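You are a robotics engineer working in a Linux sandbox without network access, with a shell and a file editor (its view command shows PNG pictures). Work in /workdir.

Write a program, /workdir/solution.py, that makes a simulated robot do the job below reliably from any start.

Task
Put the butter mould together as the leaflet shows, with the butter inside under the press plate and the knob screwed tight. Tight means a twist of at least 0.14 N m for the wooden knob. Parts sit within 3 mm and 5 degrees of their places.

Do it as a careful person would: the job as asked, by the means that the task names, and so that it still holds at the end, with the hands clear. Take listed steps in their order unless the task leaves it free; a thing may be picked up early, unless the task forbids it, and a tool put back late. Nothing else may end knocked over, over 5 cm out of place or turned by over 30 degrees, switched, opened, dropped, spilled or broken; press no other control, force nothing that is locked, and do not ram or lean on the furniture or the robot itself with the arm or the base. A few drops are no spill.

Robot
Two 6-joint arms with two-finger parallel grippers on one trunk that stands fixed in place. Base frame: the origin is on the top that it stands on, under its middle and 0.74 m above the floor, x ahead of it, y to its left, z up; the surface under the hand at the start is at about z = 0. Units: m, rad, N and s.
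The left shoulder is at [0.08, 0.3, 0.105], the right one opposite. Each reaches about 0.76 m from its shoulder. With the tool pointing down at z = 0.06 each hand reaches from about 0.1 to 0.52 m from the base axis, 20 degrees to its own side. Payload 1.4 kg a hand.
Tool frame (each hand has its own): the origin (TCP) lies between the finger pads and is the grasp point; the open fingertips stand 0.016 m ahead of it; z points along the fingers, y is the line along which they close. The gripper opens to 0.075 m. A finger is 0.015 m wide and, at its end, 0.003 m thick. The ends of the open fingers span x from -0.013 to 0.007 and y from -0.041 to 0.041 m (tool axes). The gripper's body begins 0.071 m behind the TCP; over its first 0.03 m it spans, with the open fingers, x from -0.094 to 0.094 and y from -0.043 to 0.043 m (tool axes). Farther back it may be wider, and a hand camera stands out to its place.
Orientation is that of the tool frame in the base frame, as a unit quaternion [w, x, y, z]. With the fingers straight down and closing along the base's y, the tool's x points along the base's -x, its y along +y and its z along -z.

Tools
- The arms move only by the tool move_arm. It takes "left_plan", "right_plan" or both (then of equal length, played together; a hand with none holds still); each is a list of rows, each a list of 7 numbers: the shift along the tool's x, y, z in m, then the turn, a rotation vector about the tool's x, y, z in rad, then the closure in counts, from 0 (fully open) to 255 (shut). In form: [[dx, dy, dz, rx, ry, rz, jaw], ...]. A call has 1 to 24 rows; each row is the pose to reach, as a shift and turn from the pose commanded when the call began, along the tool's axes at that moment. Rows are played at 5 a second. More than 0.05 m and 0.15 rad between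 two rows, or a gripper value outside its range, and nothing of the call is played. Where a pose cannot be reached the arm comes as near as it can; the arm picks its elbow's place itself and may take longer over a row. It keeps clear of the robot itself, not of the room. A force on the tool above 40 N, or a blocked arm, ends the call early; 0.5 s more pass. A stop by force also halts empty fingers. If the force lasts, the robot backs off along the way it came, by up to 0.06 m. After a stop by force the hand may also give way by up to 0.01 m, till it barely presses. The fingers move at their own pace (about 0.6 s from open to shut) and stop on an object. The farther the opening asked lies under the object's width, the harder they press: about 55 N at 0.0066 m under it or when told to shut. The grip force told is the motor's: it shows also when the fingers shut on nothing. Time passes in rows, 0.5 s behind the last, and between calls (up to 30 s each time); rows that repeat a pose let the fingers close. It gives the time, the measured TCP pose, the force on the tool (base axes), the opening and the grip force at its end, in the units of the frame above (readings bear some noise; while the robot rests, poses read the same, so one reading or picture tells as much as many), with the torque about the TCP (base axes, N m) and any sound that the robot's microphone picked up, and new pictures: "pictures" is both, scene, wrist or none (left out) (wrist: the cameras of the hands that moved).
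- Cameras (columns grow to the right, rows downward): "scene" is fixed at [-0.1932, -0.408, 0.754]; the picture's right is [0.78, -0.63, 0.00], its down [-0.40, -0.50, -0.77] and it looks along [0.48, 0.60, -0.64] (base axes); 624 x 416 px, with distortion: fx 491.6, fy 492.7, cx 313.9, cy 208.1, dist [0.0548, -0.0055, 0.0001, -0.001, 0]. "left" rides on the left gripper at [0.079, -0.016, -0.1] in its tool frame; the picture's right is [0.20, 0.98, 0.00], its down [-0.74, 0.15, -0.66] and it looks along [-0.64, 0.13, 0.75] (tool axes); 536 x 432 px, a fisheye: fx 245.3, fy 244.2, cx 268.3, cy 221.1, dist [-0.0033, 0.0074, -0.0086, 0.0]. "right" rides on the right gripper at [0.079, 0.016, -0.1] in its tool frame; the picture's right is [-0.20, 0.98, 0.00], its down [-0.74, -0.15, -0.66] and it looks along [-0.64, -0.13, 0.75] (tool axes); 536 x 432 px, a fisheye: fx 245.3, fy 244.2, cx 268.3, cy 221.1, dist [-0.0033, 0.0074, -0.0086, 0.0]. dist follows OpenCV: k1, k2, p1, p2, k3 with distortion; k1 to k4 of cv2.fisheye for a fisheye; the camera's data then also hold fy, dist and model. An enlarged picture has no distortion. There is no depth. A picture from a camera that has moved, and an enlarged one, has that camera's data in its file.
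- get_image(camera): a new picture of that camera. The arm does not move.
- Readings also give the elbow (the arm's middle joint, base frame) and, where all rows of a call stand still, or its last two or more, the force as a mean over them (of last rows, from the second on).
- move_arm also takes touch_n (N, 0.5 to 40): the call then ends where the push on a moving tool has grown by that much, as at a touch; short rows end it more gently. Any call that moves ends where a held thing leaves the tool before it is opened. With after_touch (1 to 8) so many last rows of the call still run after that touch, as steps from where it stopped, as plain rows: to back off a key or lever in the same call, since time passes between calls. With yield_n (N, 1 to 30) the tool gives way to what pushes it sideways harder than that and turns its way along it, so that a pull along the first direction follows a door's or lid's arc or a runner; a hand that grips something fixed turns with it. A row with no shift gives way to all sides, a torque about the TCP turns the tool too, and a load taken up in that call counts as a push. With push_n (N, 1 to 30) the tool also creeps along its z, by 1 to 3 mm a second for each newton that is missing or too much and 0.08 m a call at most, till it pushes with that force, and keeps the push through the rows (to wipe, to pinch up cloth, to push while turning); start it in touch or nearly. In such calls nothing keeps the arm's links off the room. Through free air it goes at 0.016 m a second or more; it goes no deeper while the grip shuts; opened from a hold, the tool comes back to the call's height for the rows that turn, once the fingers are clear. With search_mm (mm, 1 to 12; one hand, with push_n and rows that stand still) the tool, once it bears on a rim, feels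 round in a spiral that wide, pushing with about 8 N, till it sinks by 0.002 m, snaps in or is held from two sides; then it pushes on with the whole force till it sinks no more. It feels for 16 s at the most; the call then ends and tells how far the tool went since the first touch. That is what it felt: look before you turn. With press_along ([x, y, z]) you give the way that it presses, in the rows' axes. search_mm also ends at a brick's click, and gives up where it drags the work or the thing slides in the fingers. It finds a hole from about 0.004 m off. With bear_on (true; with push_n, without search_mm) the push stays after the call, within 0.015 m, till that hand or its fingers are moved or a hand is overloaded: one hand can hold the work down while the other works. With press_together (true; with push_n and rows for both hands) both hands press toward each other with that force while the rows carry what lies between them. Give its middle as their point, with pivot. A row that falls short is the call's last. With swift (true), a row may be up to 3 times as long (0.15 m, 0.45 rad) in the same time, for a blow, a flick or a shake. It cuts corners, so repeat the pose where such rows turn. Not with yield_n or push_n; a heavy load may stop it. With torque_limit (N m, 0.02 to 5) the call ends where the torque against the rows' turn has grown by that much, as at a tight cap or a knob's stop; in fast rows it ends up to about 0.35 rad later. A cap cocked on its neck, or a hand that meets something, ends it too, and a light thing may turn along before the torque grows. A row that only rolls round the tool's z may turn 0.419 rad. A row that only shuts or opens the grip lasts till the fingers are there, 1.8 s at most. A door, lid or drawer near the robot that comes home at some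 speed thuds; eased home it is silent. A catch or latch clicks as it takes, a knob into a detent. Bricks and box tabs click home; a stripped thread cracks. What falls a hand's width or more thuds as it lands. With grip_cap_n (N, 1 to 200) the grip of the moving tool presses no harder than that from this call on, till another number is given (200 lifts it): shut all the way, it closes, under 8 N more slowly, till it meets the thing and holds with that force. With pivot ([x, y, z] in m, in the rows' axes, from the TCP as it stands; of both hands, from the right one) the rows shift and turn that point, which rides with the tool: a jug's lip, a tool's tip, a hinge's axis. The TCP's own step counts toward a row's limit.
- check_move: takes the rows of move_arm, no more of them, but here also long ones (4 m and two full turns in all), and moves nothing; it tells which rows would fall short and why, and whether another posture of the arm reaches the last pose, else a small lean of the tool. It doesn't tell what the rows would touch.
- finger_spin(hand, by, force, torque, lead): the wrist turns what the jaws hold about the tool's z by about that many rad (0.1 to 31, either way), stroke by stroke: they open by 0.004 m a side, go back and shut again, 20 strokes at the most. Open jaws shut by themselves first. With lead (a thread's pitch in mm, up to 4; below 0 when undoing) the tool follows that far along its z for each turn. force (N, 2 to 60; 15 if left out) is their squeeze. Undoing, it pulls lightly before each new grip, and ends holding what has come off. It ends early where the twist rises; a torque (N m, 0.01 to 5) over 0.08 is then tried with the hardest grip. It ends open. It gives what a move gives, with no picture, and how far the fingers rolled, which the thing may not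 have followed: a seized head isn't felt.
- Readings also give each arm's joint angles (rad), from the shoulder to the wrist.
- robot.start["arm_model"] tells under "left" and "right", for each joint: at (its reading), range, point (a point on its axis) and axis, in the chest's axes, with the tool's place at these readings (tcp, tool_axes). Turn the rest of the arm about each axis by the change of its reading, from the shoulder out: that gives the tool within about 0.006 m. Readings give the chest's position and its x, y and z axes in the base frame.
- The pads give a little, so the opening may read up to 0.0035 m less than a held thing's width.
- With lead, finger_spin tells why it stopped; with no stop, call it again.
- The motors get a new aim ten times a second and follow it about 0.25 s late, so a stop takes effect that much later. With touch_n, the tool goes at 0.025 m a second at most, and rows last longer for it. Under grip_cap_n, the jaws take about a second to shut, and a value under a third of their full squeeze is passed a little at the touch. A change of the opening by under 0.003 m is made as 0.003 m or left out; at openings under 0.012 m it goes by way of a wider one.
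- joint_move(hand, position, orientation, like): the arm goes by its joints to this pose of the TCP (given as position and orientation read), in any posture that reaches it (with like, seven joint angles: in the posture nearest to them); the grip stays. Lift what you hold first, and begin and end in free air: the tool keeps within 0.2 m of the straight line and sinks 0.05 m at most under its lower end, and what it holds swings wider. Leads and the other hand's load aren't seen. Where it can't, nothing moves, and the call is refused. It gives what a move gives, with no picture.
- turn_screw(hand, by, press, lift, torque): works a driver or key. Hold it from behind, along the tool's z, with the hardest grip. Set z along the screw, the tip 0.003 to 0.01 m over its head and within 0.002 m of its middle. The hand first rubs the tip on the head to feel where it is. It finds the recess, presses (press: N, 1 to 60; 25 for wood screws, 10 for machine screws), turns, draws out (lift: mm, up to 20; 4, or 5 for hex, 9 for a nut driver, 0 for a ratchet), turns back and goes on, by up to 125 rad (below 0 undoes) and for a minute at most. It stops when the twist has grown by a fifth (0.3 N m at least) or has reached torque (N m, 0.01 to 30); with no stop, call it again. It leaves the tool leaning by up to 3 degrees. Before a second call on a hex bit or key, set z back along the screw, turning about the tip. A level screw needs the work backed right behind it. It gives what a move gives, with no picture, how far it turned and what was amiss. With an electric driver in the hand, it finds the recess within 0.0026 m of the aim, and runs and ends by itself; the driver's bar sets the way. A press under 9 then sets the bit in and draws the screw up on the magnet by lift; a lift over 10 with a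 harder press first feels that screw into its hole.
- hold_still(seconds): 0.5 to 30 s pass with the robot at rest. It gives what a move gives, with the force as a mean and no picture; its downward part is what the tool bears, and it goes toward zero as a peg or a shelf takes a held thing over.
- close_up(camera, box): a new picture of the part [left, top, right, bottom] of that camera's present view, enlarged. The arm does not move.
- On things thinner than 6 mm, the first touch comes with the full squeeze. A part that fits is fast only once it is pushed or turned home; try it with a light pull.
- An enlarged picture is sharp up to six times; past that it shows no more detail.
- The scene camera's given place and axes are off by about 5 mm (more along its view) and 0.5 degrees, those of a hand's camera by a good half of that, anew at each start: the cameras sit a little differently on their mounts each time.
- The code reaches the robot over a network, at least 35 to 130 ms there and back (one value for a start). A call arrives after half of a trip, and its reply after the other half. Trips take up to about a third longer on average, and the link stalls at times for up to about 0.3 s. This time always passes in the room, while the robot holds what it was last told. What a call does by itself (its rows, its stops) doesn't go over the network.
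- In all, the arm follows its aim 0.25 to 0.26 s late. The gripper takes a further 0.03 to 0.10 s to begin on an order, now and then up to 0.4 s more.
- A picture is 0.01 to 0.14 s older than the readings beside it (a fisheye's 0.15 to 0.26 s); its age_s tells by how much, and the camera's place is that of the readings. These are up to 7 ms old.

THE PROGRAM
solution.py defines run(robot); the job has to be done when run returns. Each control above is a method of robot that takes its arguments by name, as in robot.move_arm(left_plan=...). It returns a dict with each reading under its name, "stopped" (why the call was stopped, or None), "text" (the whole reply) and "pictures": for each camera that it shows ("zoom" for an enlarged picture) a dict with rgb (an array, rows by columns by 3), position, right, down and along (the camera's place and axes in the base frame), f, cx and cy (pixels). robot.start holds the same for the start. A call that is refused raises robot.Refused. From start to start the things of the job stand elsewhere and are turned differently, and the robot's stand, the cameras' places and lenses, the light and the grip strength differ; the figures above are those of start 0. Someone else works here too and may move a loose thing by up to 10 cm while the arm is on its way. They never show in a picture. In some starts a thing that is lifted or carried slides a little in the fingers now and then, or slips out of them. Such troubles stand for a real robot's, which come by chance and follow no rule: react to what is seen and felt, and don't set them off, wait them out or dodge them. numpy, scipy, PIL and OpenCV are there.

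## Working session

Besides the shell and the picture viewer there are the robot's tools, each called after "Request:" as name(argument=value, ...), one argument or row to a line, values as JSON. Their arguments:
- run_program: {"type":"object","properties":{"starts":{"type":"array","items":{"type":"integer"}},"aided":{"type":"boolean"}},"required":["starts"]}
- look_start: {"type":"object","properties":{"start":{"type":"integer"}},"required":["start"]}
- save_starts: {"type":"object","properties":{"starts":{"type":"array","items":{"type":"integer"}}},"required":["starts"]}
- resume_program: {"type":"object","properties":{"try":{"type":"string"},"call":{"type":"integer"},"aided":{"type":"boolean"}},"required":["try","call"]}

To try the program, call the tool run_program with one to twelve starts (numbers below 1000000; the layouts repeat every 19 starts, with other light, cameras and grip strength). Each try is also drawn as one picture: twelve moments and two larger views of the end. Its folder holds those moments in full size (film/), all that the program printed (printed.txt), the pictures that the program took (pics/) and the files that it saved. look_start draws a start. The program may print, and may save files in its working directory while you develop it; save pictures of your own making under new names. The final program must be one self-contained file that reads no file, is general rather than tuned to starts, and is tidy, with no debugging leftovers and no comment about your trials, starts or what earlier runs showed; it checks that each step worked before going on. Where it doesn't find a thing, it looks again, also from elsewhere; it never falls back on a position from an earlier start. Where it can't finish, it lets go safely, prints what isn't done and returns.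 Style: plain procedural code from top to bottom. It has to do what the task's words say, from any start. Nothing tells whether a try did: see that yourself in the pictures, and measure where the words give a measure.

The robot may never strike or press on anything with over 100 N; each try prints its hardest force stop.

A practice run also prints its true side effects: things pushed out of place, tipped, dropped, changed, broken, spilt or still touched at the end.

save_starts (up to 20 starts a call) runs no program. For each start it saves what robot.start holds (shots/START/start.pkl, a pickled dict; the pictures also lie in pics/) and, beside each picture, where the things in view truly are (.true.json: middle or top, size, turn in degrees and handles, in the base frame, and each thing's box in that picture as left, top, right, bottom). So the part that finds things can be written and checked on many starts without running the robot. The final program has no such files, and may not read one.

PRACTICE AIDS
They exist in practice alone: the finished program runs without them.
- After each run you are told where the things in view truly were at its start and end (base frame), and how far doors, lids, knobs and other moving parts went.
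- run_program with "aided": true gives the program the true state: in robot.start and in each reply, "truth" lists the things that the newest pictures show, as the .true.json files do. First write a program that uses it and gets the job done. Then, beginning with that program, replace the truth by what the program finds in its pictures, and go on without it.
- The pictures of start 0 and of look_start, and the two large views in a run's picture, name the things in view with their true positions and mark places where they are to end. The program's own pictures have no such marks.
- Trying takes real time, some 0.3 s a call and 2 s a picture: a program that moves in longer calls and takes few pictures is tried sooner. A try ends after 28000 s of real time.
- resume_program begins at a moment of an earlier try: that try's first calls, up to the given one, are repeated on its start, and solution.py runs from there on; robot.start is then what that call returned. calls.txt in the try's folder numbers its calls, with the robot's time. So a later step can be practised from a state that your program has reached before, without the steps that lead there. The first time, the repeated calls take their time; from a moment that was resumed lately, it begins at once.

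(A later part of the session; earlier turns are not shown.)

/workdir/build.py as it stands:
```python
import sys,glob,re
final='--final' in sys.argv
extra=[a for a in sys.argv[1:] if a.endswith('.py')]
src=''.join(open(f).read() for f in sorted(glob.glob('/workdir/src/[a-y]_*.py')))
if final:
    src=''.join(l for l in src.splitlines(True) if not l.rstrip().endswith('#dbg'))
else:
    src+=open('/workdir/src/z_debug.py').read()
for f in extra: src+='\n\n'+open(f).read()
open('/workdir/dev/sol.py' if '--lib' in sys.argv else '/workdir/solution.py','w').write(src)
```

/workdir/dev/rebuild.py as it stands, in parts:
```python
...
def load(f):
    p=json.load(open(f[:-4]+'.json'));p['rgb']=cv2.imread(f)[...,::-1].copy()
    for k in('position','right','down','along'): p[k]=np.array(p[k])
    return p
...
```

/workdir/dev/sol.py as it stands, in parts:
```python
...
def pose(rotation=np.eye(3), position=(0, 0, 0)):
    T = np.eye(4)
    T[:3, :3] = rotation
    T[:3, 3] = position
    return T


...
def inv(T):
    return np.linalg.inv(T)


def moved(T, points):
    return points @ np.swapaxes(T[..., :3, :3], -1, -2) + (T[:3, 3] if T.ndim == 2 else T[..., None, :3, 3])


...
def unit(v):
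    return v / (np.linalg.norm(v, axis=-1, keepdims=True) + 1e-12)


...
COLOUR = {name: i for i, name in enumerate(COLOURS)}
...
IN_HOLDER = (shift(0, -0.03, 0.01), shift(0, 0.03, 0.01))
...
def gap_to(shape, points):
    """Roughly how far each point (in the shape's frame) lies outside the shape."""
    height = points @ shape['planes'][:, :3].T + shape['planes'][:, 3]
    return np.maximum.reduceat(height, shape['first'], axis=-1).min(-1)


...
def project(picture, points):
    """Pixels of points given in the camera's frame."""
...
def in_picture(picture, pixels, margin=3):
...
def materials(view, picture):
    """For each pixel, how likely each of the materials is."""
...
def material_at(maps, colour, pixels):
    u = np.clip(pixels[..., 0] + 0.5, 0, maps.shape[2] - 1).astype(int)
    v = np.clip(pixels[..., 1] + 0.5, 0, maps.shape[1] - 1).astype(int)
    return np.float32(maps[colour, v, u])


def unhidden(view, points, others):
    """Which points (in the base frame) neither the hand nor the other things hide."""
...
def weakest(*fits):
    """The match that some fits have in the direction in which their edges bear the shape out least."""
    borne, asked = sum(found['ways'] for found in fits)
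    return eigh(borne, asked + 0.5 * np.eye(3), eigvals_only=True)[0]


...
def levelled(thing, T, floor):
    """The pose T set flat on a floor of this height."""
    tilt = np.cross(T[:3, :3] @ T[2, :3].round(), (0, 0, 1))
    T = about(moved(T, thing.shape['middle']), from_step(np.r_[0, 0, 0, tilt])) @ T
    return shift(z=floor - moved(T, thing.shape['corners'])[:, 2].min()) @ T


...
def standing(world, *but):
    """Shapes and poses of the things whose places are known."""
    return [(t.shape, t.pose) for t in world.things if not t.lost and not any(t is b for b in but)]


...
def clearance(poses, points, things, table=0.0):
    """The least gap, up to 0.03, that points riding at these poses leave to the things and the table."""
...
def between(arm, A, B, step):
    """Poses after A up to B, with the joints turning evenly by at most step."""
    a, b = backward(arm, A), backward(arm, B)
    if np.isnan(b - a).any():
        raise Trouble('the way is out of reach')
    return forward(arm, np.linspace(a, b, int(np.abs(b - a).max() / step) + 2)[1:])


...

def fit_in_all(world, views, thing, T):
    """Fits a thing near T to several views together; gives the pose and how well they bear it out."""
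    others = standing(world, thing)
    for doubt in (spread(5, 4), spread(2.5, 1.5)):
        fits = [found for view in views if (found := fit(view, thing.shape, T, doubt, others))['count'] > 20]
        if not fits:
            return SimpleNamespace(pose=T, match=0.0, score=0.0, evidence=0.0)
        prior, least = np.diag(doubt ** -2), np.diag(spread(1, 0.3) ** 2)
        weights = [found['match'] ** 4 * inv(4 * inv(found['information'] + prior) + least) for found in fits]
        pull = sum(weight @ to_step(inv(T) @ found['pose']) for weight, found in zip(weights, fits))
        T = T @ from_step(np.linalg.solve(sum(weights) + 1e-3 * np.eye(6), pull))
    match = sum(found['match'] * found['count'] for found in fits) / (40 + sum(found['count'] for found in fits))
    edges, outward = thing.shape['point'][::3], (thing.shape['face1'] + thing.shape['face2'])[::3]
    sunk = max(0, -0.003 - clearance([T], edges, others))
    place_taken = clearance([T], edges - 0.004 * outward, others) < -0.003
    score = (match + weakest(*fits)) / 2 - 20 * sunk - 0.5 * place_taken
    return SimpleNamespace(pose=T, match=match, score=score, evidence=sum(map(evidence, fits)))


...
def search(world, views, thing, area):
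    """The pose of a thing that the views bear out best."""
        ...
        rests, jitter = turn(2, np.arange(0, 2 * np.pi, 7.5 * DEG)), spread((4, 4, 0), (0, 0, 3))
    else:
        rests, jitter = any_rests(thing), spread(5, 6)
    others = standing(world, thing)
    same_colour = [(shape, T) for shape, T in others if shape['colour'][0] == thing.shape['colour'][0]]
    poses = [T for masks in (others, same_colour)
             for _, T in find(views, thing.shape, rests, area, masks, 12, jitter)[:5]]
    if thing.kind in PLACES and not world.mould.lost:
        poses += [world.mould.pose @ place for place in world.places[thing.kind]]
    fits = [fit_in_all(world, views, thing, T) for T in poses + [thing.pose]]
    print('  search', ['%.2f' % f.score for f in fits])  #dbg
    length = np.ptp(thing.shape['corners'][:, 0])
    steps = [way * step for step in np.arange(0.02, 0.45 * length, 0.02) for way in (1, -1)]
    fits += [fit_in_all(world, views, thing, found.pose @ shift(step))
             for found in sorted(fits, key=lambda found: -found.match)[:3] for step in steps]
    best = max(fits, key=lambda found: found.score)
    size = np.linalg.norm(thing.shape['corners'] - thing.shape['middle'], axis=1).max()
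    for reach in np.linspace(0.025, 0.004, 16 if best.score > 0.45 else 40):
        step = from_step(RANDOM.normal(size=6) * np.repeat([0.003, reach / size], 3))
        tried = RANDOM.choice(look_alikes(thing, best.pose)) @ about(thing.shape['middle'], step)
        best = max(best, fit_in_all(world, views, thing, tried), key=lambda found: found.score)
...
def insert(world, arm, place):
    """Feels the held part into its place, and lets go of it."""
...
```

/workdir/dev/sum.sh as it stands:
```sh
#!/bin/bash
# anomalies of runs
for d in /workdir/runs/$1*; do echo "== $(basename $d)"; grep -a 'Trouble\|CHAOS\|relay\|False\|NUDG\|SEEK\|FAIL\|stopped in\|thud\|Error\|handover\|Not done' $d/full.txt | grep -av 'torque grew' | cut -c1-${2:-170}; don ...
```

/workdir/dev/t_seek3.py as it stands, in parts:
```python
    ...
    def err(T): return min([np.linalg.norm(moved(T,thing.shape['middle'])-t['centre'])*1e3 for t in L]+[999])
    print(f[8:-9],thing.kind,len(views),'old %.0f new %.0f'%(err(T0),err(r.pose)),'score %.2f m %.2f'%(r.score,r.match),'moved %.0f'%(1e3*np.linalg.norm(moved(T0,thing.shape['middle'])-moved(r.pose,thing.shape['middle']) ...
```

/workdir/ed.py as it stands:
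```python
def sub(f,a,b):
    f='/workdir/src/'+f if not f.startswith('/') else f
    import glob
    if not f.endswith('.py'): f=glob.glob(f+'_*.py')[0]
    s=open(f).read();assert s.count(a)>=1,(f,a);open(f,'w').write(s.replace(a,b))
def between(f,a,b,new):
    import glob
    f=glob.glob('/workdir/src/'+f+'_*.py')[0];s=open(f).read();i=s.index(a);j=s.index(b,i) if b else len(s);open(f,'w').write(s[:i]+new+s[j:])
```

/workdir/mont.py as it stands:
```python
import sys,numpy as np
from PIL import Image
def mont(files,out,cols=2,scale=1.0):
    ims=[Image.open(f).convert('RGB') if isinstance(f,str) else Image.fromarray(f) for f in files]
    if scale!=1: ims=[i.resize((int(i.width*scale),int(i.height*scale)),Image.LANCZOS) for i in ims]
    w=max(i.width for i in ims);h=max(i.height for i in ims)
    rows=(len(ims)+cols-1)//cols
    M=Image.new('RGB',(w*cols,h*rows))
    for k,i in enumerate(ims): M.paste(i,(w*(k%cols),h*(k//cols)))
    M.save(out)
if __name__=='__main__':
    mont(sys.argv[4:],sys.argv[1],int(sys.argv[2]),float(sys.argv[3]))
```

```bash
cd /workdir; dev/sum.sh 094 150
```

```text
== 094_start10
CHAOS drop ('side', 2) 2 [325.2 298.4 108.2]
Trouble: dropped on purpose.
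SEEK side 3 0.58 (0.58) [304.7 344.7  24.4] [0.  0.1 1. ] ('err', array([-2.7,  0.7,  0.3]), 'tilt', 0, 'vs 3')
SEEK side 3 0.61 (0.64) [308.  343.2  23.9] [0. 0. 1.] ('err', array([-0.9, -0.1, -0.1]), 'tilt', 0, 'vs 1')
== 094_start11
CHAOS drop ('side', 2) 1 [294.8 576.9  92.2]
Trouble: dropped on purpose.
SEEK side 3 0.60 (0.61) [291.6 575.5  18.3] [0.1 0.  1. ] ('err', array([1.1, 0.9, 1.2]), 'tilt', 4, 'vs 4')
SEEK side 3 0.59 (0.59) [291.2 575.4  18.2] [0.1 0.  1. ] ('err', array([0.8, 0.7, 1. ]), 'tilt', 4, 'vs 4')
== 094_start12
CHAOS drop ('side', 2) 2 [288.9 371.8 108.3]
Trouble: dropped on purpose.
SEEK side 3 0.55 (0.57) [268.4 415.6  10.4] [-0. -0.  1.] ('err', array([4.3, 3.7, 0.4]), 'tilt', 0, 'vs 0')
SEEK side 3 0.50 (0.57) [267.6 415.2   9.7] [0. 0. 1.] ('err', array([ 3.9,  3.2, -0.3]), 'tilt', 0, 'vs 1')
CHAOS drop ('end', 2) 1 [459.5 382.8  87.7]
Trouble: dropped on purpose.
SEEK end 3 0.51 (0.49) [453.8 383.8  10.3] [ 0. -0.  1.] ('err', array([4.8, 0.6, 0.3]), 'tilt', 0, 'vs 0')
SEEK end 3 0.58 (0.60) [453.6 384.1   9.8] [-0.  0.  1.] ('err', array([ 4.7,  1. , -0.2]), 'tilt', 0, 'vs 0')
== 094_start13
CHAOS drop ('side', 2) 3 [325.8 278.4 109.3]
Trouble: dropped on purpose.
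SEEK side 3 0.56 (0.62) [336.1 305.2  24.5] [ 0.  -0.1  1. ] ('err', array([ 4.3, -1. ,  0.1]), 'tilt', 0, 'vs 8')
SEEK side 3 0.57 (0.57) [326.1 307.4  24. ] [0. 0. 1.] ('err', array([-0.7,  0.1,  0. ]), 'tilt', 0, 'vs 0')
CHAOS drop ('end', 2) 1 [451.5 212.4 106.3]
Trouble: dropped on purpose.
SEEK end 3 0.32 (0.34) [590.  136.6  55. ] [ 0.2 -1.   0.1] ('err', array([ 125.5, -102.8,   11.7]), 'tilt', 14, 'vs 83')
SEEK end 3 0.41 (0.46) [603.  104.4  37. ] [ 0.1 -0.9  0.4] ('err', array([ 127.7, -101. ,    1.5]), 'tilt', 14, 'vs 67')
pick end left pitch 0.9 width 0.065 relay
Trouble: the end is not where it was.
SEEK end 3 0.46 (0.48) [455.1 213.1  18.9] [-0.2  0.   1. ] ('err', array([-0.9, -1.9,  1.1]), 'tilt', 14, 'vs 14')
SEEK end 3 0.43 (0.43) [442.4 211.4  75.8] [ 0.2 -0.  -1. ] ('err', array([ 0.3, -1.5, -0.4]), 'tilt', 14, 'vs 166')
== 094_start14
CHAOS drop ('side', 2) 3 [268.4 272.  107.9]
Trouble: dropped on purpose.
SEEK side 3 0.54 (0.58) [280.7 317.1  24.6] [ 0.  -0.1  1. ] ('err', array([3.7, 3. , 0.3]), 'tilt', 0, 'vs 8')
SEEK side 3 0.51 (0.54) [274.2 312.   23.8] [-0. -0.  1.] ('err', array([ 0.5,  0.6, -0.3]), 'tilt', 0, 'vs 1')
   [call 71 move_arm: stopped in row 13 (left hand): the held thing left the tool; the commanded pose is now the measured one | []]
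Trouble: the side slipped out of the fingers.
SEEK side 3 0.68 (0.70) [232.5 122.5  12.4] [-0.  0.  1.] ('err', array([-1.5,  0.6,  0.4]), 'tilt', 0, 'vs 0')
SEEK side 3 0.64 (0.66) [232.9 122.6  12.7] [-0.  0.  1.] ('err', array([-1.2,  0.7,  0.7]), 'tilt', 0, 'vs 0')
== 094_start15
CHAOS drop ('side', 2) 3 [380.6 516.1 117.4]
Trouble: dropped on purpose.
SEEK side 3 0.41 (0.50) [364.  562.2  46.5] [ 0.  -0.8  0.6] ('err', array([-0.2,  2. , 24.9]), 'tilt', 67, 'vs 54')
SEEK side 3 0.25 (0.38) [368.4 483.8  53.7] [ 0.  -0.9  0.5] ('err', array([  2.4, -77.4,  29.2]), 'tilt', 67, 'vs 60')
SEEK side 16 0.29 (0.34) [566.  113.  108.3] [-0.4 -0.4 -0.8] ('err', array([ 210.7, -444. ,   37.1]), 'tilt', 67, 'vs 147')
SEEK side 3 0.51 (0.64) [625.5 183.4  58.8] [-0.6  0.8  0. ] ('err', array([ 289.3, -408.5,   17.5]), 'tilt', 67, 'vs 89')
pick side left pitch 1.0 width 0.014 handover
NUDGED side ['0.05', '0.04', '0.05', '0.24', '0.06']
Trouble: the side lies another way round.
pick side left pitch 0.9 width 0.014 handover
NUDGED side ['0.18', '0.04', '0.11', '0.28', '0.04']
Trouble: the side is not where it was.
SEEK side 3 0.32 (0.52) [626.5 118.6  59.5] [0.6 0.8 0.1] ('err', array([ 287.1, -403.6,   19.5]), 'tilt', 67, 'vs 87')
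SEEK side 3 0.32 (0.42) [576.8  95.1  94.1] [ 0.6  0.8 -0. ] ('err', array([ 241.7, -426.9,   51.3]), 'tilt', 67, 'vs 91')
SEEK side 16 0.28 (0.35) [618.1 103.9  56. ] [-0.5 -0.9 -0. ] ('err', array([ 285.9, -418.3,   13.4]), 'tilt', 67, 'vs 91')
SEEK side 3 0.37 (0.51) [626.  175.8  59.4] [-0.5  0.8  0.3] ('err', array([ 276.5, -411.9,   27.7]), 'tilt', 67, 'vs 73')
pick side left pitch 1.0 width 0.014 relay
NUDGED side ['0.02', '0.02', '0.10', '0.20', '0.07']
Trouble: the side is not where it was.
SEEK side 3 0.30 (0.40) [536.7 145.2 116.3] [ 0.6  0.8 -0.2] ('err', array([ 208.2, -378.3,   67.5]), 'tilt', 67, 'vs 101')
SEEK side 3 0.40 (0.43) [611.6 120.   65.3] [ 0.5  0.9 -0.1] ('err', array([ 279.3, -402.3,   20.5]), 'tilt', 67, 'vs 95')
pick side left pitch 1.2 width 0.014 relay
Trouble: the side is not where it was.
SEEK side 3 0.38 (0.47) [619.6 110.6  65.3] [-0.6 -0.8 -0.1] ('err', array([ 289.3, -412.1,   18.7]), 'tilt', 67, 'vs 98')
SEEK side 3 0.35 (0.44) [608.3 103.9  50.6] [-0.4 -0.9 -0.1] ('err', array([ 277.6, -418.8,    4. ]), 'tilt', 67, 'vs 98')
SEEK side 16 0.48 (0.52) [307.4 553.8  55.1] [-0.  -0.9 -0.4] ('err', array([ 2.7,  1.4, -1.9]), 'tilt', 67, 'vs 115')
SEEK side 3 0.20 (0.30) [292.6 630.2 106. ] [-0.  -0.8 -0.7] ('err', array([-17.2,  76.7,  41. ]), 'tilt', 67, 'vs 131')
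SEEK side 16 0.50 (0.55) [309.3 554.5  54.6] [-0.  -0.9 -0.4] ('err', array([ 4.5,  1.8, -2.6]), 'tilt', 67, 'vs 116')
SEEK side 3 0.23 (0.35) [302.1 582.   99.3] [-0.  -0.9 -0.5] ('err', array([-3.8, 28.7, 39.9]), 'tilt', 67, 'vs 120')
Trouble: the side is nowhere to be seen.
SEEK side 3 0.44 (0.49) [307.6 554.4  57.5] [-0.  -0.9 -0.4] ('err', array([2.8, 1.5, 0.2]), 'tilt', 67, 'vs 116')
SEEK side 3 0.52 (0.59) [307.  554.   56.5] [-0.  -0.9 -0.4] ('err', array([ 2.4,  1.4, -0.4]), 'tilt', 67, 'vs 115')
Trouble: neither hand can get at the side.
pick side left pitch 0.3 width 0.014 relay
Trouble: the side lies another way round.
Trouble: limit.
== 094_start16
CHAOS drop ('side', 2) 4 [254.2 136.2 115.6]
Trouble: dropped on purpose.
SEEK side 3 0.73 (0.73) [267.3 155.4  33.6] [ 0.   0.9 -0.3] ('err', array([-0.8,  1.8, -0.2]), 'tilt', 110, 'vs 110')
SEEK side 3 0.67 (0.69) [267.9 154.9  34. ] [ 0.   0.9 -0.3] ('err', array([-0.4,  1.4, -0.1]), 'tilt', 110, 'vs 110')
pick side left pitch 0.5 width 0.07 handover
CHAOS drop ('end', 2) 2 [373.6  58.  104.5]
Trouble: dropped on purpose.
SEEK end 3 0.57 (0.54) [388.2 145.1  31.3] [ 0.   1.  -0.1] ('err', array([-0.5, -0.6, -0.4]), 'tilt', 90, 'vs 93')
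SEEK end 3 0.58 (0.59) [396.5  86.8  30.2] [ 0.  1. -0.] ('err', array([-0.4,  0.5, -0. ]), 'tilt', 90, 'vs 90')
pick end right pitch 0.6 width 0.065 relay
Trouble: the end lies another way round.
pick end left pitch 0.2 width 0.06 handover
Trouble: the end is not where it was.
SEEK end 3 0.46 (0.48) [397.4  87.4  32.1] [ 0.  1. -0.] ('err', array([-0.5,  0.2,  1.7]), 'tilt', 90, 'vs 91')
SEEK end 3 0.55 (0.53) [389.7 146.7  29.8] [ 0. -1.  0.] ('err', array([-0.2, -0.1,  0.2]), 'tilt', 90, 'vs 89')
pick end right pitch 0.7 width 0.065 relay
== 094_start17
CHAOS drop ('side', 2) 1 [288.9 308.7 107.6]
Trouble: dropped on purpose.
SEEK side 3 0.57 (0.61) [287.  324.9  10.2] [0. 0. 1.] ('err', array([0.4, 0.8, 0.2]), 'tilt', 0, 'vs 1')
SEEK side 3 0.58 (0.61) [289.6 327.   10.1] [ 0. -0.  1.] ('err', array([1.4, 2.1, 0.1]), 'tilt', 0, 'vs 2')
CHAOS drop ('end', 2) 2 [462.7 203.1 107.3]
Trouble: dropped on purpose.
SEEK end 3 0.18 (0.23) [605.   64.6  74.4] [ 0.2 -0.9 -0.4] ('err', array([ 123.6, -151.2,   16.7]), 'tilt', 14, 'vs 111')
SEEK end 3 0.41 (0.51) [624.2  44.4  37. ] [-0.1  1.   0.2] ('err', array([ 141.6, -143.6,   -2.9]), 'tilt', 14, 'vs 76')
pick end left pitch 0.7 width 0.065 relay
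Trouble: the end is not where it was.
SEEK end 3 0.52 (0.52) [463.5 202.1  18.8] [-0.2  0.   1. ] ('err', array([-0.7, -0.5,  0.9]), 'tilt', 14, 'vs 14')
SEEK end 3 0.51 (0.51) [466.4 202.3  16.4] [-0.2  0.   1. ] ('err', array([ 2. ,  0.1, -1.5]), 'tilt', 14, 'vs 14')
== 094_start8
CHAOS drop ('side', 2) 3 [270.9 226.6 114.2]
Trouble: dropped on purpose.
SEEK side 3 0.59 (0.58) [265.2 239.6  23.8] [-0.  0.  1.] ('err', array([-3. ,  0.8, -0.2]), 'tilt', 0, 'vs 1')
SEEK side 3 0.60 (0.63) [266.3 240.6  24.3] [0. 0. 1.] ('err', array([-2.4,  1.2,  0.3]), 'tilt', 0, 'vs 1')
CHAOS drop ('end', 2) 2 [457.1 109.  110.6]
Trouble: dropped on purpose.
SEEK end 3 0.57 (0.54) [479.7 131.1  31. ] [-0. -1. -0.] ('err', array([-4.4, -1.5,  0.7]), 'tilt', 90, 'vs 91')
SEEK end 3 0.59 (0.59) [480.7 132.2  30. ] [ 0.  1. -0.] ('err', array([-3.4, -0.4, -0.3]), 'tilt', 90, 'vs 91')
pick end left pitch 0.0 width 0.065 handover
== 094_start9
CHAOS drop ('side', 2) 6 [290.9 270.1 113.7]
Trouble: dropped on purpose.
SEEK side 3 0.69 (0.69) [306.5 291.   28.7] [-0.1  1.  -0.2] ('err', array([0. , 0.4, 0.7]), 'tilt', 102, 'vs 102')
SEEK side 3 0.69 (0.70) [306.8 291.1  28.7] [-0.1  1.  -0.2] ('err', array([0.4, 0.5, 0.5]), 'tilt', 102, 'vs 102')
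pick side left pitch 0.3 width 0.07 handover
CHAOS drop ('end', 2) 5 [380.4 111.4 115. ]
Trouble: dropped on purpose.
SEEK end 3 0.51 (0.52) [455.2 143.2  59.6] [-0.  0. -1.] ('err', array([ 0.8, -2.3, -0.4]), 'tilt', 0, 'vs 177')
SEEK end 3 0.54 (0.56) [455.7 142.6  -0.4] [ 0. -0.  1.] ('err', array([ 1.7, -1.4, -0.4]), 'tilt', 0, 'vs 0')
```

```bash
cd /workdir; ls runs/094_start15/*seek*.jpg runs/094_start13/*seek*.jpg runs/094_start17/*seek*.jpg | tr '\n' ' '; python3 mont.py pics/a.png 2 0.7 $(ls runs/094_start15/*seek*.jpg | sed -n '1p;4p') $(ls runs/094_start13/*seek_end.jpg | sed -n '2p') $(ls runs/094_start17/*seek_end.jpg | sed -n '1p')
```

```text
runs/094_start13/v004_seek_side.jpg runs/094_start13/v005_seek_side.jpg runs/094_start13/v022_seek_end.jpg runs/094_start13/v023_seek_end.jpg runs/094_start13/v025_seek_end.jpg runs/094_start13/v026_seek_end.jpg runs/094_start15/v004_seek_side.jpg runs/094_start15/v005_seek_side.jpg runs/094_start15/v006_seek_side.jpg runs/094_start15/v007_seek_side.jpg runs/094_start15/v013_seek_side.jpg runs/094_start15/v014_seek_side.jpg runs/094_start15/v015_seek_side.jpg runs/094_start15/v016_seek_side.jpg runs/094_start15/v021_seek_side.jpg runs/094_start15/v022_seek_side.jpg runs/094_start15/v027_seek_side.jpg runs/094_start15/v028_seek_side.jpg runs/094_start15/v029_seek_side.jpg runs/094_start15/v030_seek_side.jpg runs/094_start15/v031_seek_side.jpg runs/094_start15/v032_seek_side.jpg runs/094_start15/v033_seek_side.jpg runs/094_start15/v034_seek_side.jpg runs/094_start17/v004_seek_side.jpg runs/094_start17/v005_seek_side.jpg runs/094_start17/v025_seek_end.jpg runs/094_start17/v026_seek_end.jpg runs/094_start17/v029_seek_end.jpg runs/094_start17/v030_seek_end.jpg 
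```

View /workdir/pics/a.png

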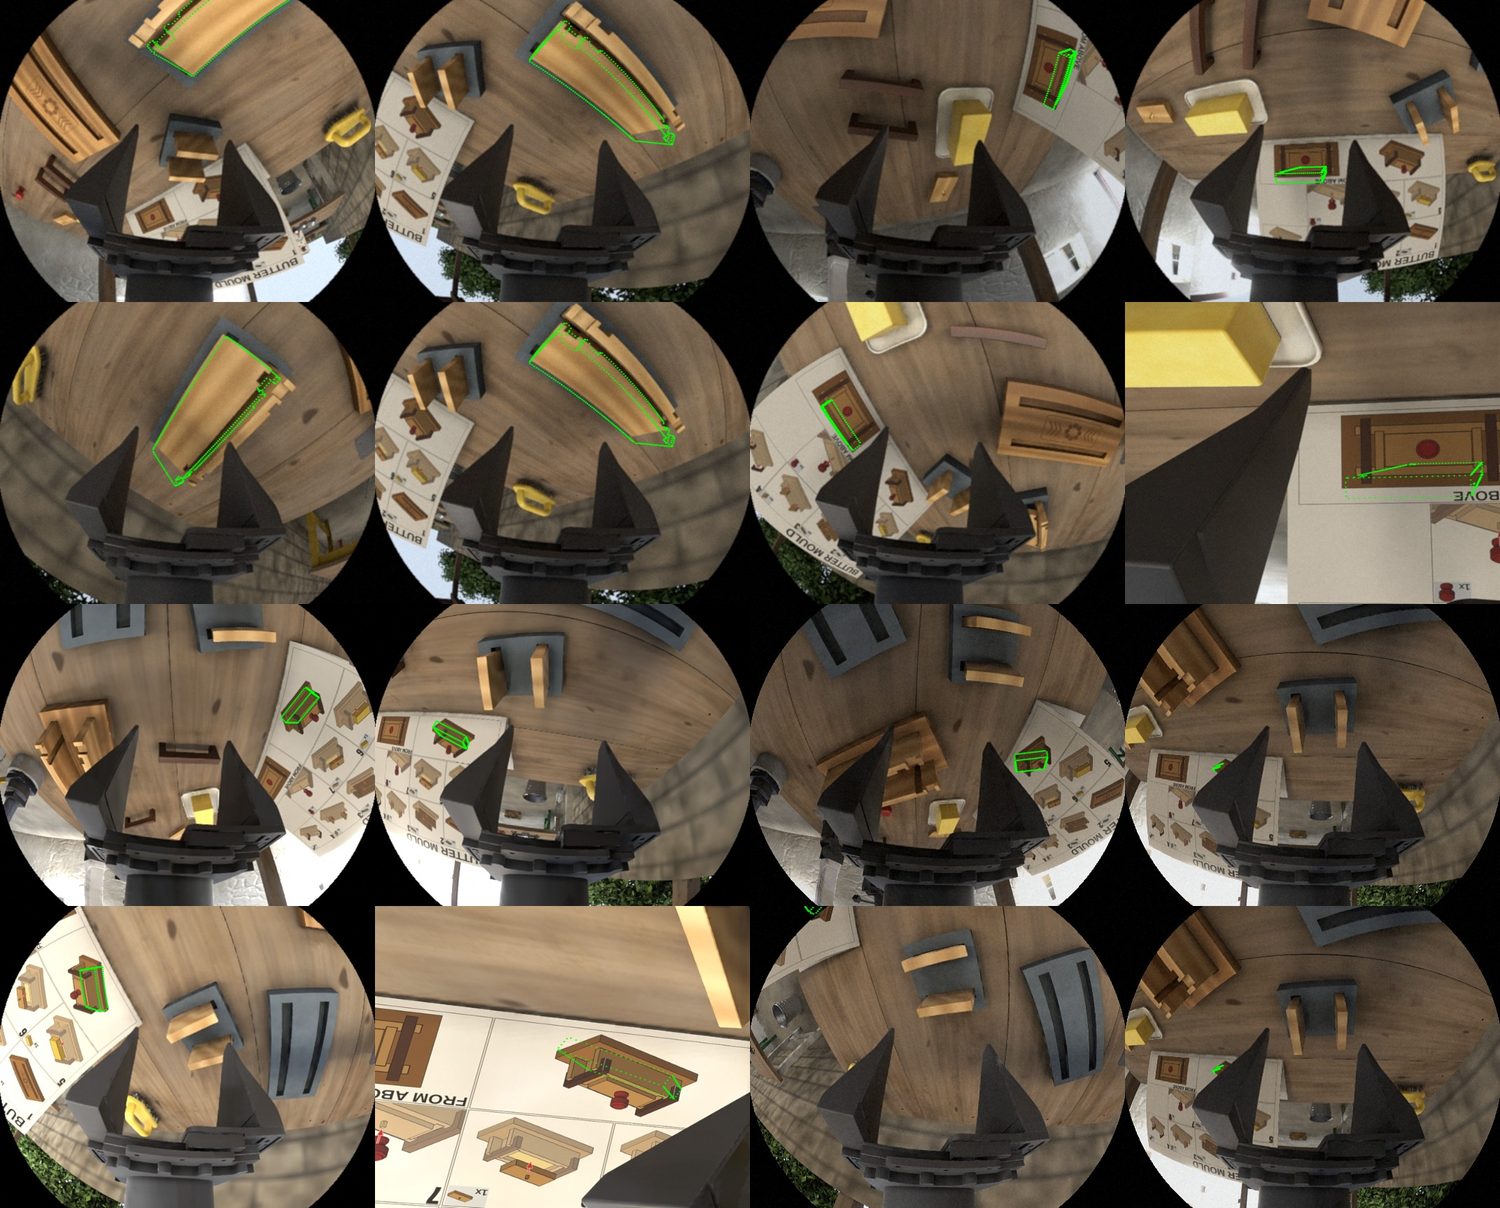

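```bash
cd /workdir/dev; cat > t_paper.py <<'E'
import sys;sys.path.insert(0,'/workdir/dev')
import sol,glob,io,contextlib
from sol import *
class U(pickle.Unpickler):
    def find_class(s,m,n): return getattr(sol,n) if m in('<run_path>','__main__') else super().find_class(m,n)
rows=[]
for f in sorted(sum([glob.glob('../runs/%s*/k*seek*'%p) for p in ('087','091','093','094')],[])):
    world,views,thing,area,T,alltr=U(open(f,'rb')).load()
    L=[t for tr in alltr for t in tr if thing.kind in t['name'] and 'holder' not in t['name'] and 'dish' not in t['name']]
    err=min([np.linalg.norm(moved(T,thing.shape['middle'])-t['centre'])*1e3 for t in L]+[999])
    S=thing.shape;edges,outward=S['point'][::3],(S['face1']+S['face2'])[::3]
    others=standing(world,thing)
    gap=clearance([T],edges,others)
    halo=moved(T,edges+0.02*unit(edges-S['middle']));w=[]
    for v in views:
        p=v['pictures'][0];px=project(p,moved(inv(v['camera']),halo));ok=in_picture(p,px)&unhidden(v,halo,[])
        w.append(material_at(materials(v,p),COLOUR['white'],px[ok]))
    inner=moved(T,edges-0.004*outward)
    taken=max((gap_to(shape,moved(inv(P),inner))<0).mean() for shape,P in others)
    rows.append((err>12,thing.kind,f[8:-9],len(views),err,np.concatenate(w).mean(),gap*1e3,taken))
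for r in sorted(rows):
    if r[0] or r[5]>.1 or r[6]>3 or r[7]>.05: print('BAD ' if r[0] else 'good',*r[1:4],'err %.0f paper %.2f gap %.0f taken %.2f'%r[4:])
print(len(rows))
E
python3 t_paper.py
```

```text
good butter 087_start1/k065 3 err 5 paper 0.39 gap 4 taken 0.00
good butter 087_start1/k066 3 err 5 paper 0.41 gap 4 taken 0.00
good butter 087_start5/k061 3 err 7 paper 0.06 gap 5 taken 0.00
good butter 087_start5/k062 3 err 7 paper 0.05 gap 6 taken 0.00
good clamp 087_start3/k073 16 err 1 paper 0.18 gap -1 taken 1.00
good clamp 087_start3/k074 3 err 1 paper 0.02 gap -1 taken 1.00
good end 087_start2/k022 3 err 2 paper 0.10 gap 1 taken 0.00
good end 087_start2/k023 3 err 1 paper 0.12 gap -1 taken 0.00
good end 087_start5/k019 3 err 3 paper 0.11 gap 0 taken 0.00
good end 087_start5/k032 3 err 2 paper 0.22 gap -0 taken 0.00
good end 087_start5/k033 3 err 2 paper 0.26 gap -1 taken 0.00
good end 087_start7/k036 3 err 7 paper 0.03 gap 4 taken 0.00
good end 087_start7/k037 3 err 6 paper 0.02 gap 4 taken 0.00
good end 087_start7/k042 3 err 9 paper 0.03 gap 7 taken 0.00
good end 087_start7/k043 3 err 6 paper 0.03 gap 5 taken 0.00
good end 094_start9/k026 3 err 2 paper 0.11 gap -1 taken 0.00
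good end 094_start9/k027 3 err 2 paper 0.11 gap -0 taken 0.00
good knob 087_start2/k091 3 err 2 paper 0.20 gap 0 taken 0.00
good knob 087_start2/k092 3 err 2 paper 0.21 gap -1 taken 0.00
good knob 087_start2/k097 3 err 2 paper 0.19 gap -3 taken 0.00
good knob 087_start2/k098 3 err 1 paper 0.19 gap -1 taken 0.00
good plate 087_start2/k080 3 err 1 paper 0.18 gap -0 taken 0.00
good plate 087_start2/k081 3 err 1 paper 0.16 gap -0 taken 0.00
good side 091_start111/k003 16 err 2 paper 0.04 gap -5 taken 0.11
good side 091_start111/k004 3 err 2 paper 0.03 gap -5 taken 0.08
good side 091_start111/k005 3 err 2 paper 0.03 gap -6 taken 0.12
good side 091_start111/k006 3 err 2 paper 0.04 gap -5 taken 0.09
good side 093_start111/k018 3 err 2 paper 0.06 gap -4 taken 0.06
good side 093_start111/k020 3 err 2 paper 0.06 gap -4 taken 0.05
BAD  clamp 087_start3/k086 3 err 23 paper 0.06 gap -2 taken 0.00
BAD  end 087_start2/k037 3 err 171 paper 0.78 gap 28 taken 0.00
BAD  end 087_start2/k038 3 err 175 paper 0.63 gap 18 taken 0.00
BAD  end 094_start13/k022 3 err 161 paper 0.78 gap 30 taken 0.00
BAD  end 094_start13/k023 3 err 163 paper 0.58 gap 28 taken 0.00
BAD  end 094_start17/k025 3 err 195 paper 0.70 gap 30 taken 0.00
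BAD  end 094_start17/k026 3 err 202 paper 0.56 gap 28 taken 0.00
BAD  side 091_start111/k001 3 err 44 paper 0.02 gap -3 taken 0.02
BAD  side 091_start111/k002 3 err 42 paper 0.02 gap -6 taken 0.22
BAD  side 094_start15/k004 3 err 25 paper 0.04 gap -2 taken 0.00
BAD  side 094_start15/k005 3 err 83 paper 0.01 gap -1 taken 0.00
BAD  side 094_start15/k006 16 err 493 paper 0.43 gap 10 taken 0.00
BAD  side 094_start15/k007 3 err 501 paper 0.39 gap -2 taken 0.00
BAD  side 094_start15/k013 3 err 496 paper 0.53 gap -3 taken 0.00
BAD  side 094_start15/k014 3 err 493 paper 0.48 gap 30 taken 0.00
BAD  side 094_start15/k015 16 err 507 paper 0.36 gap 1 taken 0.00
BAD  side 094_start15/k016 3 err 497 paper 0.52 gap 4 taken 0.00
BAD  side 094_start15/k021 3 err 437 paper 0.23 gap 30 taken 0.00
BAD  side 094_start15/k022 3 err 490 paper 0.33 gap 2 taken 0.00
BAD  side 094_start15/k027 3 err 504 paper 0.33 gap -5 taken 0.00
BAD  side 094_start15/k028 3 err 503 paper 0.18 gap -4 taken 0.00
BAD  side 094_start15/k030 3 err 89 paper 0.05 gap 5 taken 0.00
BAD  side 094_start15/k032 3 err 49 paper 0.04 gap 6 taken 0.00
168
```

```bash
cd /workdir; PYTHONPATH=. python3 - <<'E'
from ed import *
between('f',"    edges, outward = thing.shape['point'][::3]","    return SimpleNamespace(pose=T, match=match, score=score","    score = (match + weakest(*fits)) / 2 - unlikeliness(views, thing.shape, T, others)\n")
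sub('f','''def fit_in_all(world''','''def unlikeliness(views, shape, T, others):
    """What speaks against a pose: it floats or is sunk in, another thing fills it, or paper lies all round it."""
    edges, outward = shape['point'][::3], (shape['face1'] + shape['face2'])[::3]
    adrift = max(0, abs(clearance([T], edges, others) - 0.002) - 0.005)
    inner, halo = moved(T, edges - 0.004 * outward), moved(T, edges + 0.02 * unit(edges - shape['middle']))
    taken = any((gap_to(other, moved(inv(P), inner[::3])) < 0).mean() > 0.5 for other, P in others)
    paper = [0.0]
    for view in views:
        picture = view['pictures'][0]
        pixels = project(picture, moved(inv(view['camera']), halo[unhidden(view, halo, [])]))
        paper += list(material_at(materials(view, picture), COLOUR['white'], pixels[in_picture(picture, pixels)]))
    return 20 * adrift + 0.5 * taken + max(0, np.mean(paper) - 0.2) * (shape['colour'][0] != COLOUR['yellow'])


def fit_in_all(world''')
sub('f','''        poses += [world.mould.pose @ place for place in world.places[thing.kind]]
''','''        poses += [world.mould.pose @ place for place in world.places[thing.kind]]
        poses += [holder.pose @ slot for holder in world.things if holder.kind == thing.kind + ' holder'
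                  for slot in IN_HOLDER]
        poses += [levelled(thing, thing.pose, floor) for floor in (0, 0.024)]
''')
E
python3 build.py --lib; cd dev; cat > t_seek4.py <<'E'
import sys;sys.path.insert(0,'/workdir/dev')
import sol,glob,io,contextlib
from sol import *
class U(pickle.Unpickler):
    def find_class(s,m,n): return getattr(sol,n) if m in('<run_path>','__main__') else super().find_class(m,n)
sol.true_near=sol.keep_seek=lambda *a:None
for n in sys.argv[2:][int(sys.argv[1])::2]:
    world,views,thing,area,T0,alltr=U(open('../runs/%s_seek.pkl'%n,'rb')).load()
    L=[t for tr in alltr for t in tr if thing.kind in t['name'] and 'holder' not in t['name'] and 'dish' not in t['name']][-8:]
    t0=time.time()
    if area[1]-area[0]>.3 and 'k004' in n or n[-4:] in('k022','k025','k037','k001'):
        pass
    out=io.StringIO()
    with contextlib.redirect_stdout(out): r=search(world,views,thing,area)
    def err(T): return min([np.linalg.norm(moved(T,thing.shape['middle'])-t['centre'])*1e3 for t in L]+[999])
    print(n,thing.kind,len(views),'old %.0f new %.0f'%(err(T0),err(r.pose)),'score %.2f m %.2f'%(r.score,r.match),'tilt %.0f'%np.degrees(np.arccos(r.pose[2,2])),'%.0fs'%(time.time()-t0),out.getvalue().split('\n')[0].replace("'",""),flush=True)
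E
export OMP_NUM_THREADS=1 OPENBLAS_NUM_THREADS=1; L="094_start15/k004 091_start111/k001 094_start15/k005 091_start111/k002 094_start13/k022 094_start17/k025 087_start2/k037 094_start15/k030 094_start15/k032 087_start3/k074"; (timeout 560 python3 t_seek4.py 0 $L > o1.txt 2>&1 &) ; timeout 560 python3 t_seek4.py 1 $L > o2.txt 2>&1; sleep 20; sort o1.txt o2.txt
```

```text
087_start2/k037 end 3 old 171 new 1 score 0.50 m 0.52 tilt 14 25s   search [-0.08, -0.15, -0.54, -0.04, -0.50, -0.14, -0.08, -0.37, -0.17, -0.34, 0.00, 0.12, 0.38, 0.32, 0.36, -0.26]
087_start3/k074 clamp 3 old 1 new 41 score 0.19 m 0.29 tilt 1 43s   search [0.02, -0.33, 0.01, 0.11, 0.08, 0.09, 0.00, 0.03, 0.02]
091_start111/k001 side 3 old 44 new 3 score 0.61 m 0.64 tilt 4 40s   search [0.20, 0.09, 0.45, 0.27, 0.28, 0.06, 0.15, 0.33, -0.04, 0.04, 0.15, 0.13, 0.18, 0.12, 0.14, 0.12, 0.16]
091_start111/k002 side 3 old 42 new 2 score 0.68 m 0.74 tilt 63 55s   search [0.20, 0.27, 0.18, 0.05, 0.15, 0.21, 0.13, 0.11, 0.00, 0.68, 0.11, 0.17, 0.15, 0.15, 0.17, 0.25, 0.24]
094_start13/k022 end 3 old 163 new 2 score 0.46 m 0.47 tilt 13 26s   search [-0.40, -0.73, -0.47, -0.72, -0.29, -0.44, -0.71, -0.23, -0.29, -0.92, 0.00, 0.10, 0.41, -0.13, 0.40, 0.40, -0.42]
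094_start15/k004 side 3 old 25 new 4 score 0.47 m 0.51 tilt 5 35s   search [0.37, 0.14, 0.40, 0.19, 0.19, 0.25, 0.26, 0.35, 0.09, 0.28, 0.11, 0.15, 0.03, 0.46, -0.06, 0.09, -0.35]
094_start15/k005 side 3 old 83 new 2 score 0.59 m 0.69 tilt 67 56s   search [0.12, 0.20, -0.03, -0.16, 0.01, 0.60, 0.12, -0.42, 0.15, 0.07, 0.10, 0.04, 0.05, 0.08, 0.09, 0.25, 0.30]
094_start15/k030 side 3 old 89 new 2 score 0.61 m 0.71 tilt 67 57s   search [0.12, 0.26, 0.11, 0.20, 0.24, 0.62, 0.16, -0.43, 0.23, 0.13, 0.06, -0.01, 0.01, 0.07, 0.00, 0.27, 0.56]
094_start15/k032 side 3 old 49 new 2 score 0.62 m 0.72 tilt 67 59s   search [0.47, 0.09, 0.08, 0.06, 0.09, 0.58, 0.16, 0.31, 0.11, 0.10, 0.07, 0.04, 0.19, 0.07, 0.00, 0.34, 0.58]
094_start17/k025 end 3 old 196 new 0 score 0.49 m 0.51 tilt 167 25s   search [-0.46, -0.90, -0.50, -0.81, -0.44, -0.48, -0.69, -0.73, -0.44, -0.50, 0.00, 0.17, 0.42, 0.10, 0.40, 0.32, -0.38]
```

```bash
cd /workdir; ls; wc -l src/*.py; diff -rq src src_ctx13
```

```text
build.py
dev
ed.py
final_v1.py
final_v2.py
mont.py
pics
runs
shots
solution.py
src
src_ctx10
src_ctx12
src_ctx13
src_ctx3
src_ctx9
start0
tr.py
   259 src/a_shapes.py
   301 src/b_vision.py
   106 src/c_arm.py
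   383 src/d_plan.py
   159 src/e_move.py
   382 src/f_survey.py
   421 src/g_task.py
    72 src/z_debug.py
  2083 total
Files src/d_plan.py and src_ctx13/d_plan.py differ
Files src/f_survey.py and src_ctx13/f_survey.py differ
Files src/g_task.py and src_ctx13/g_task.py differ
Files src/z_debug.py and src_ctx13/z_debug.py differ
```

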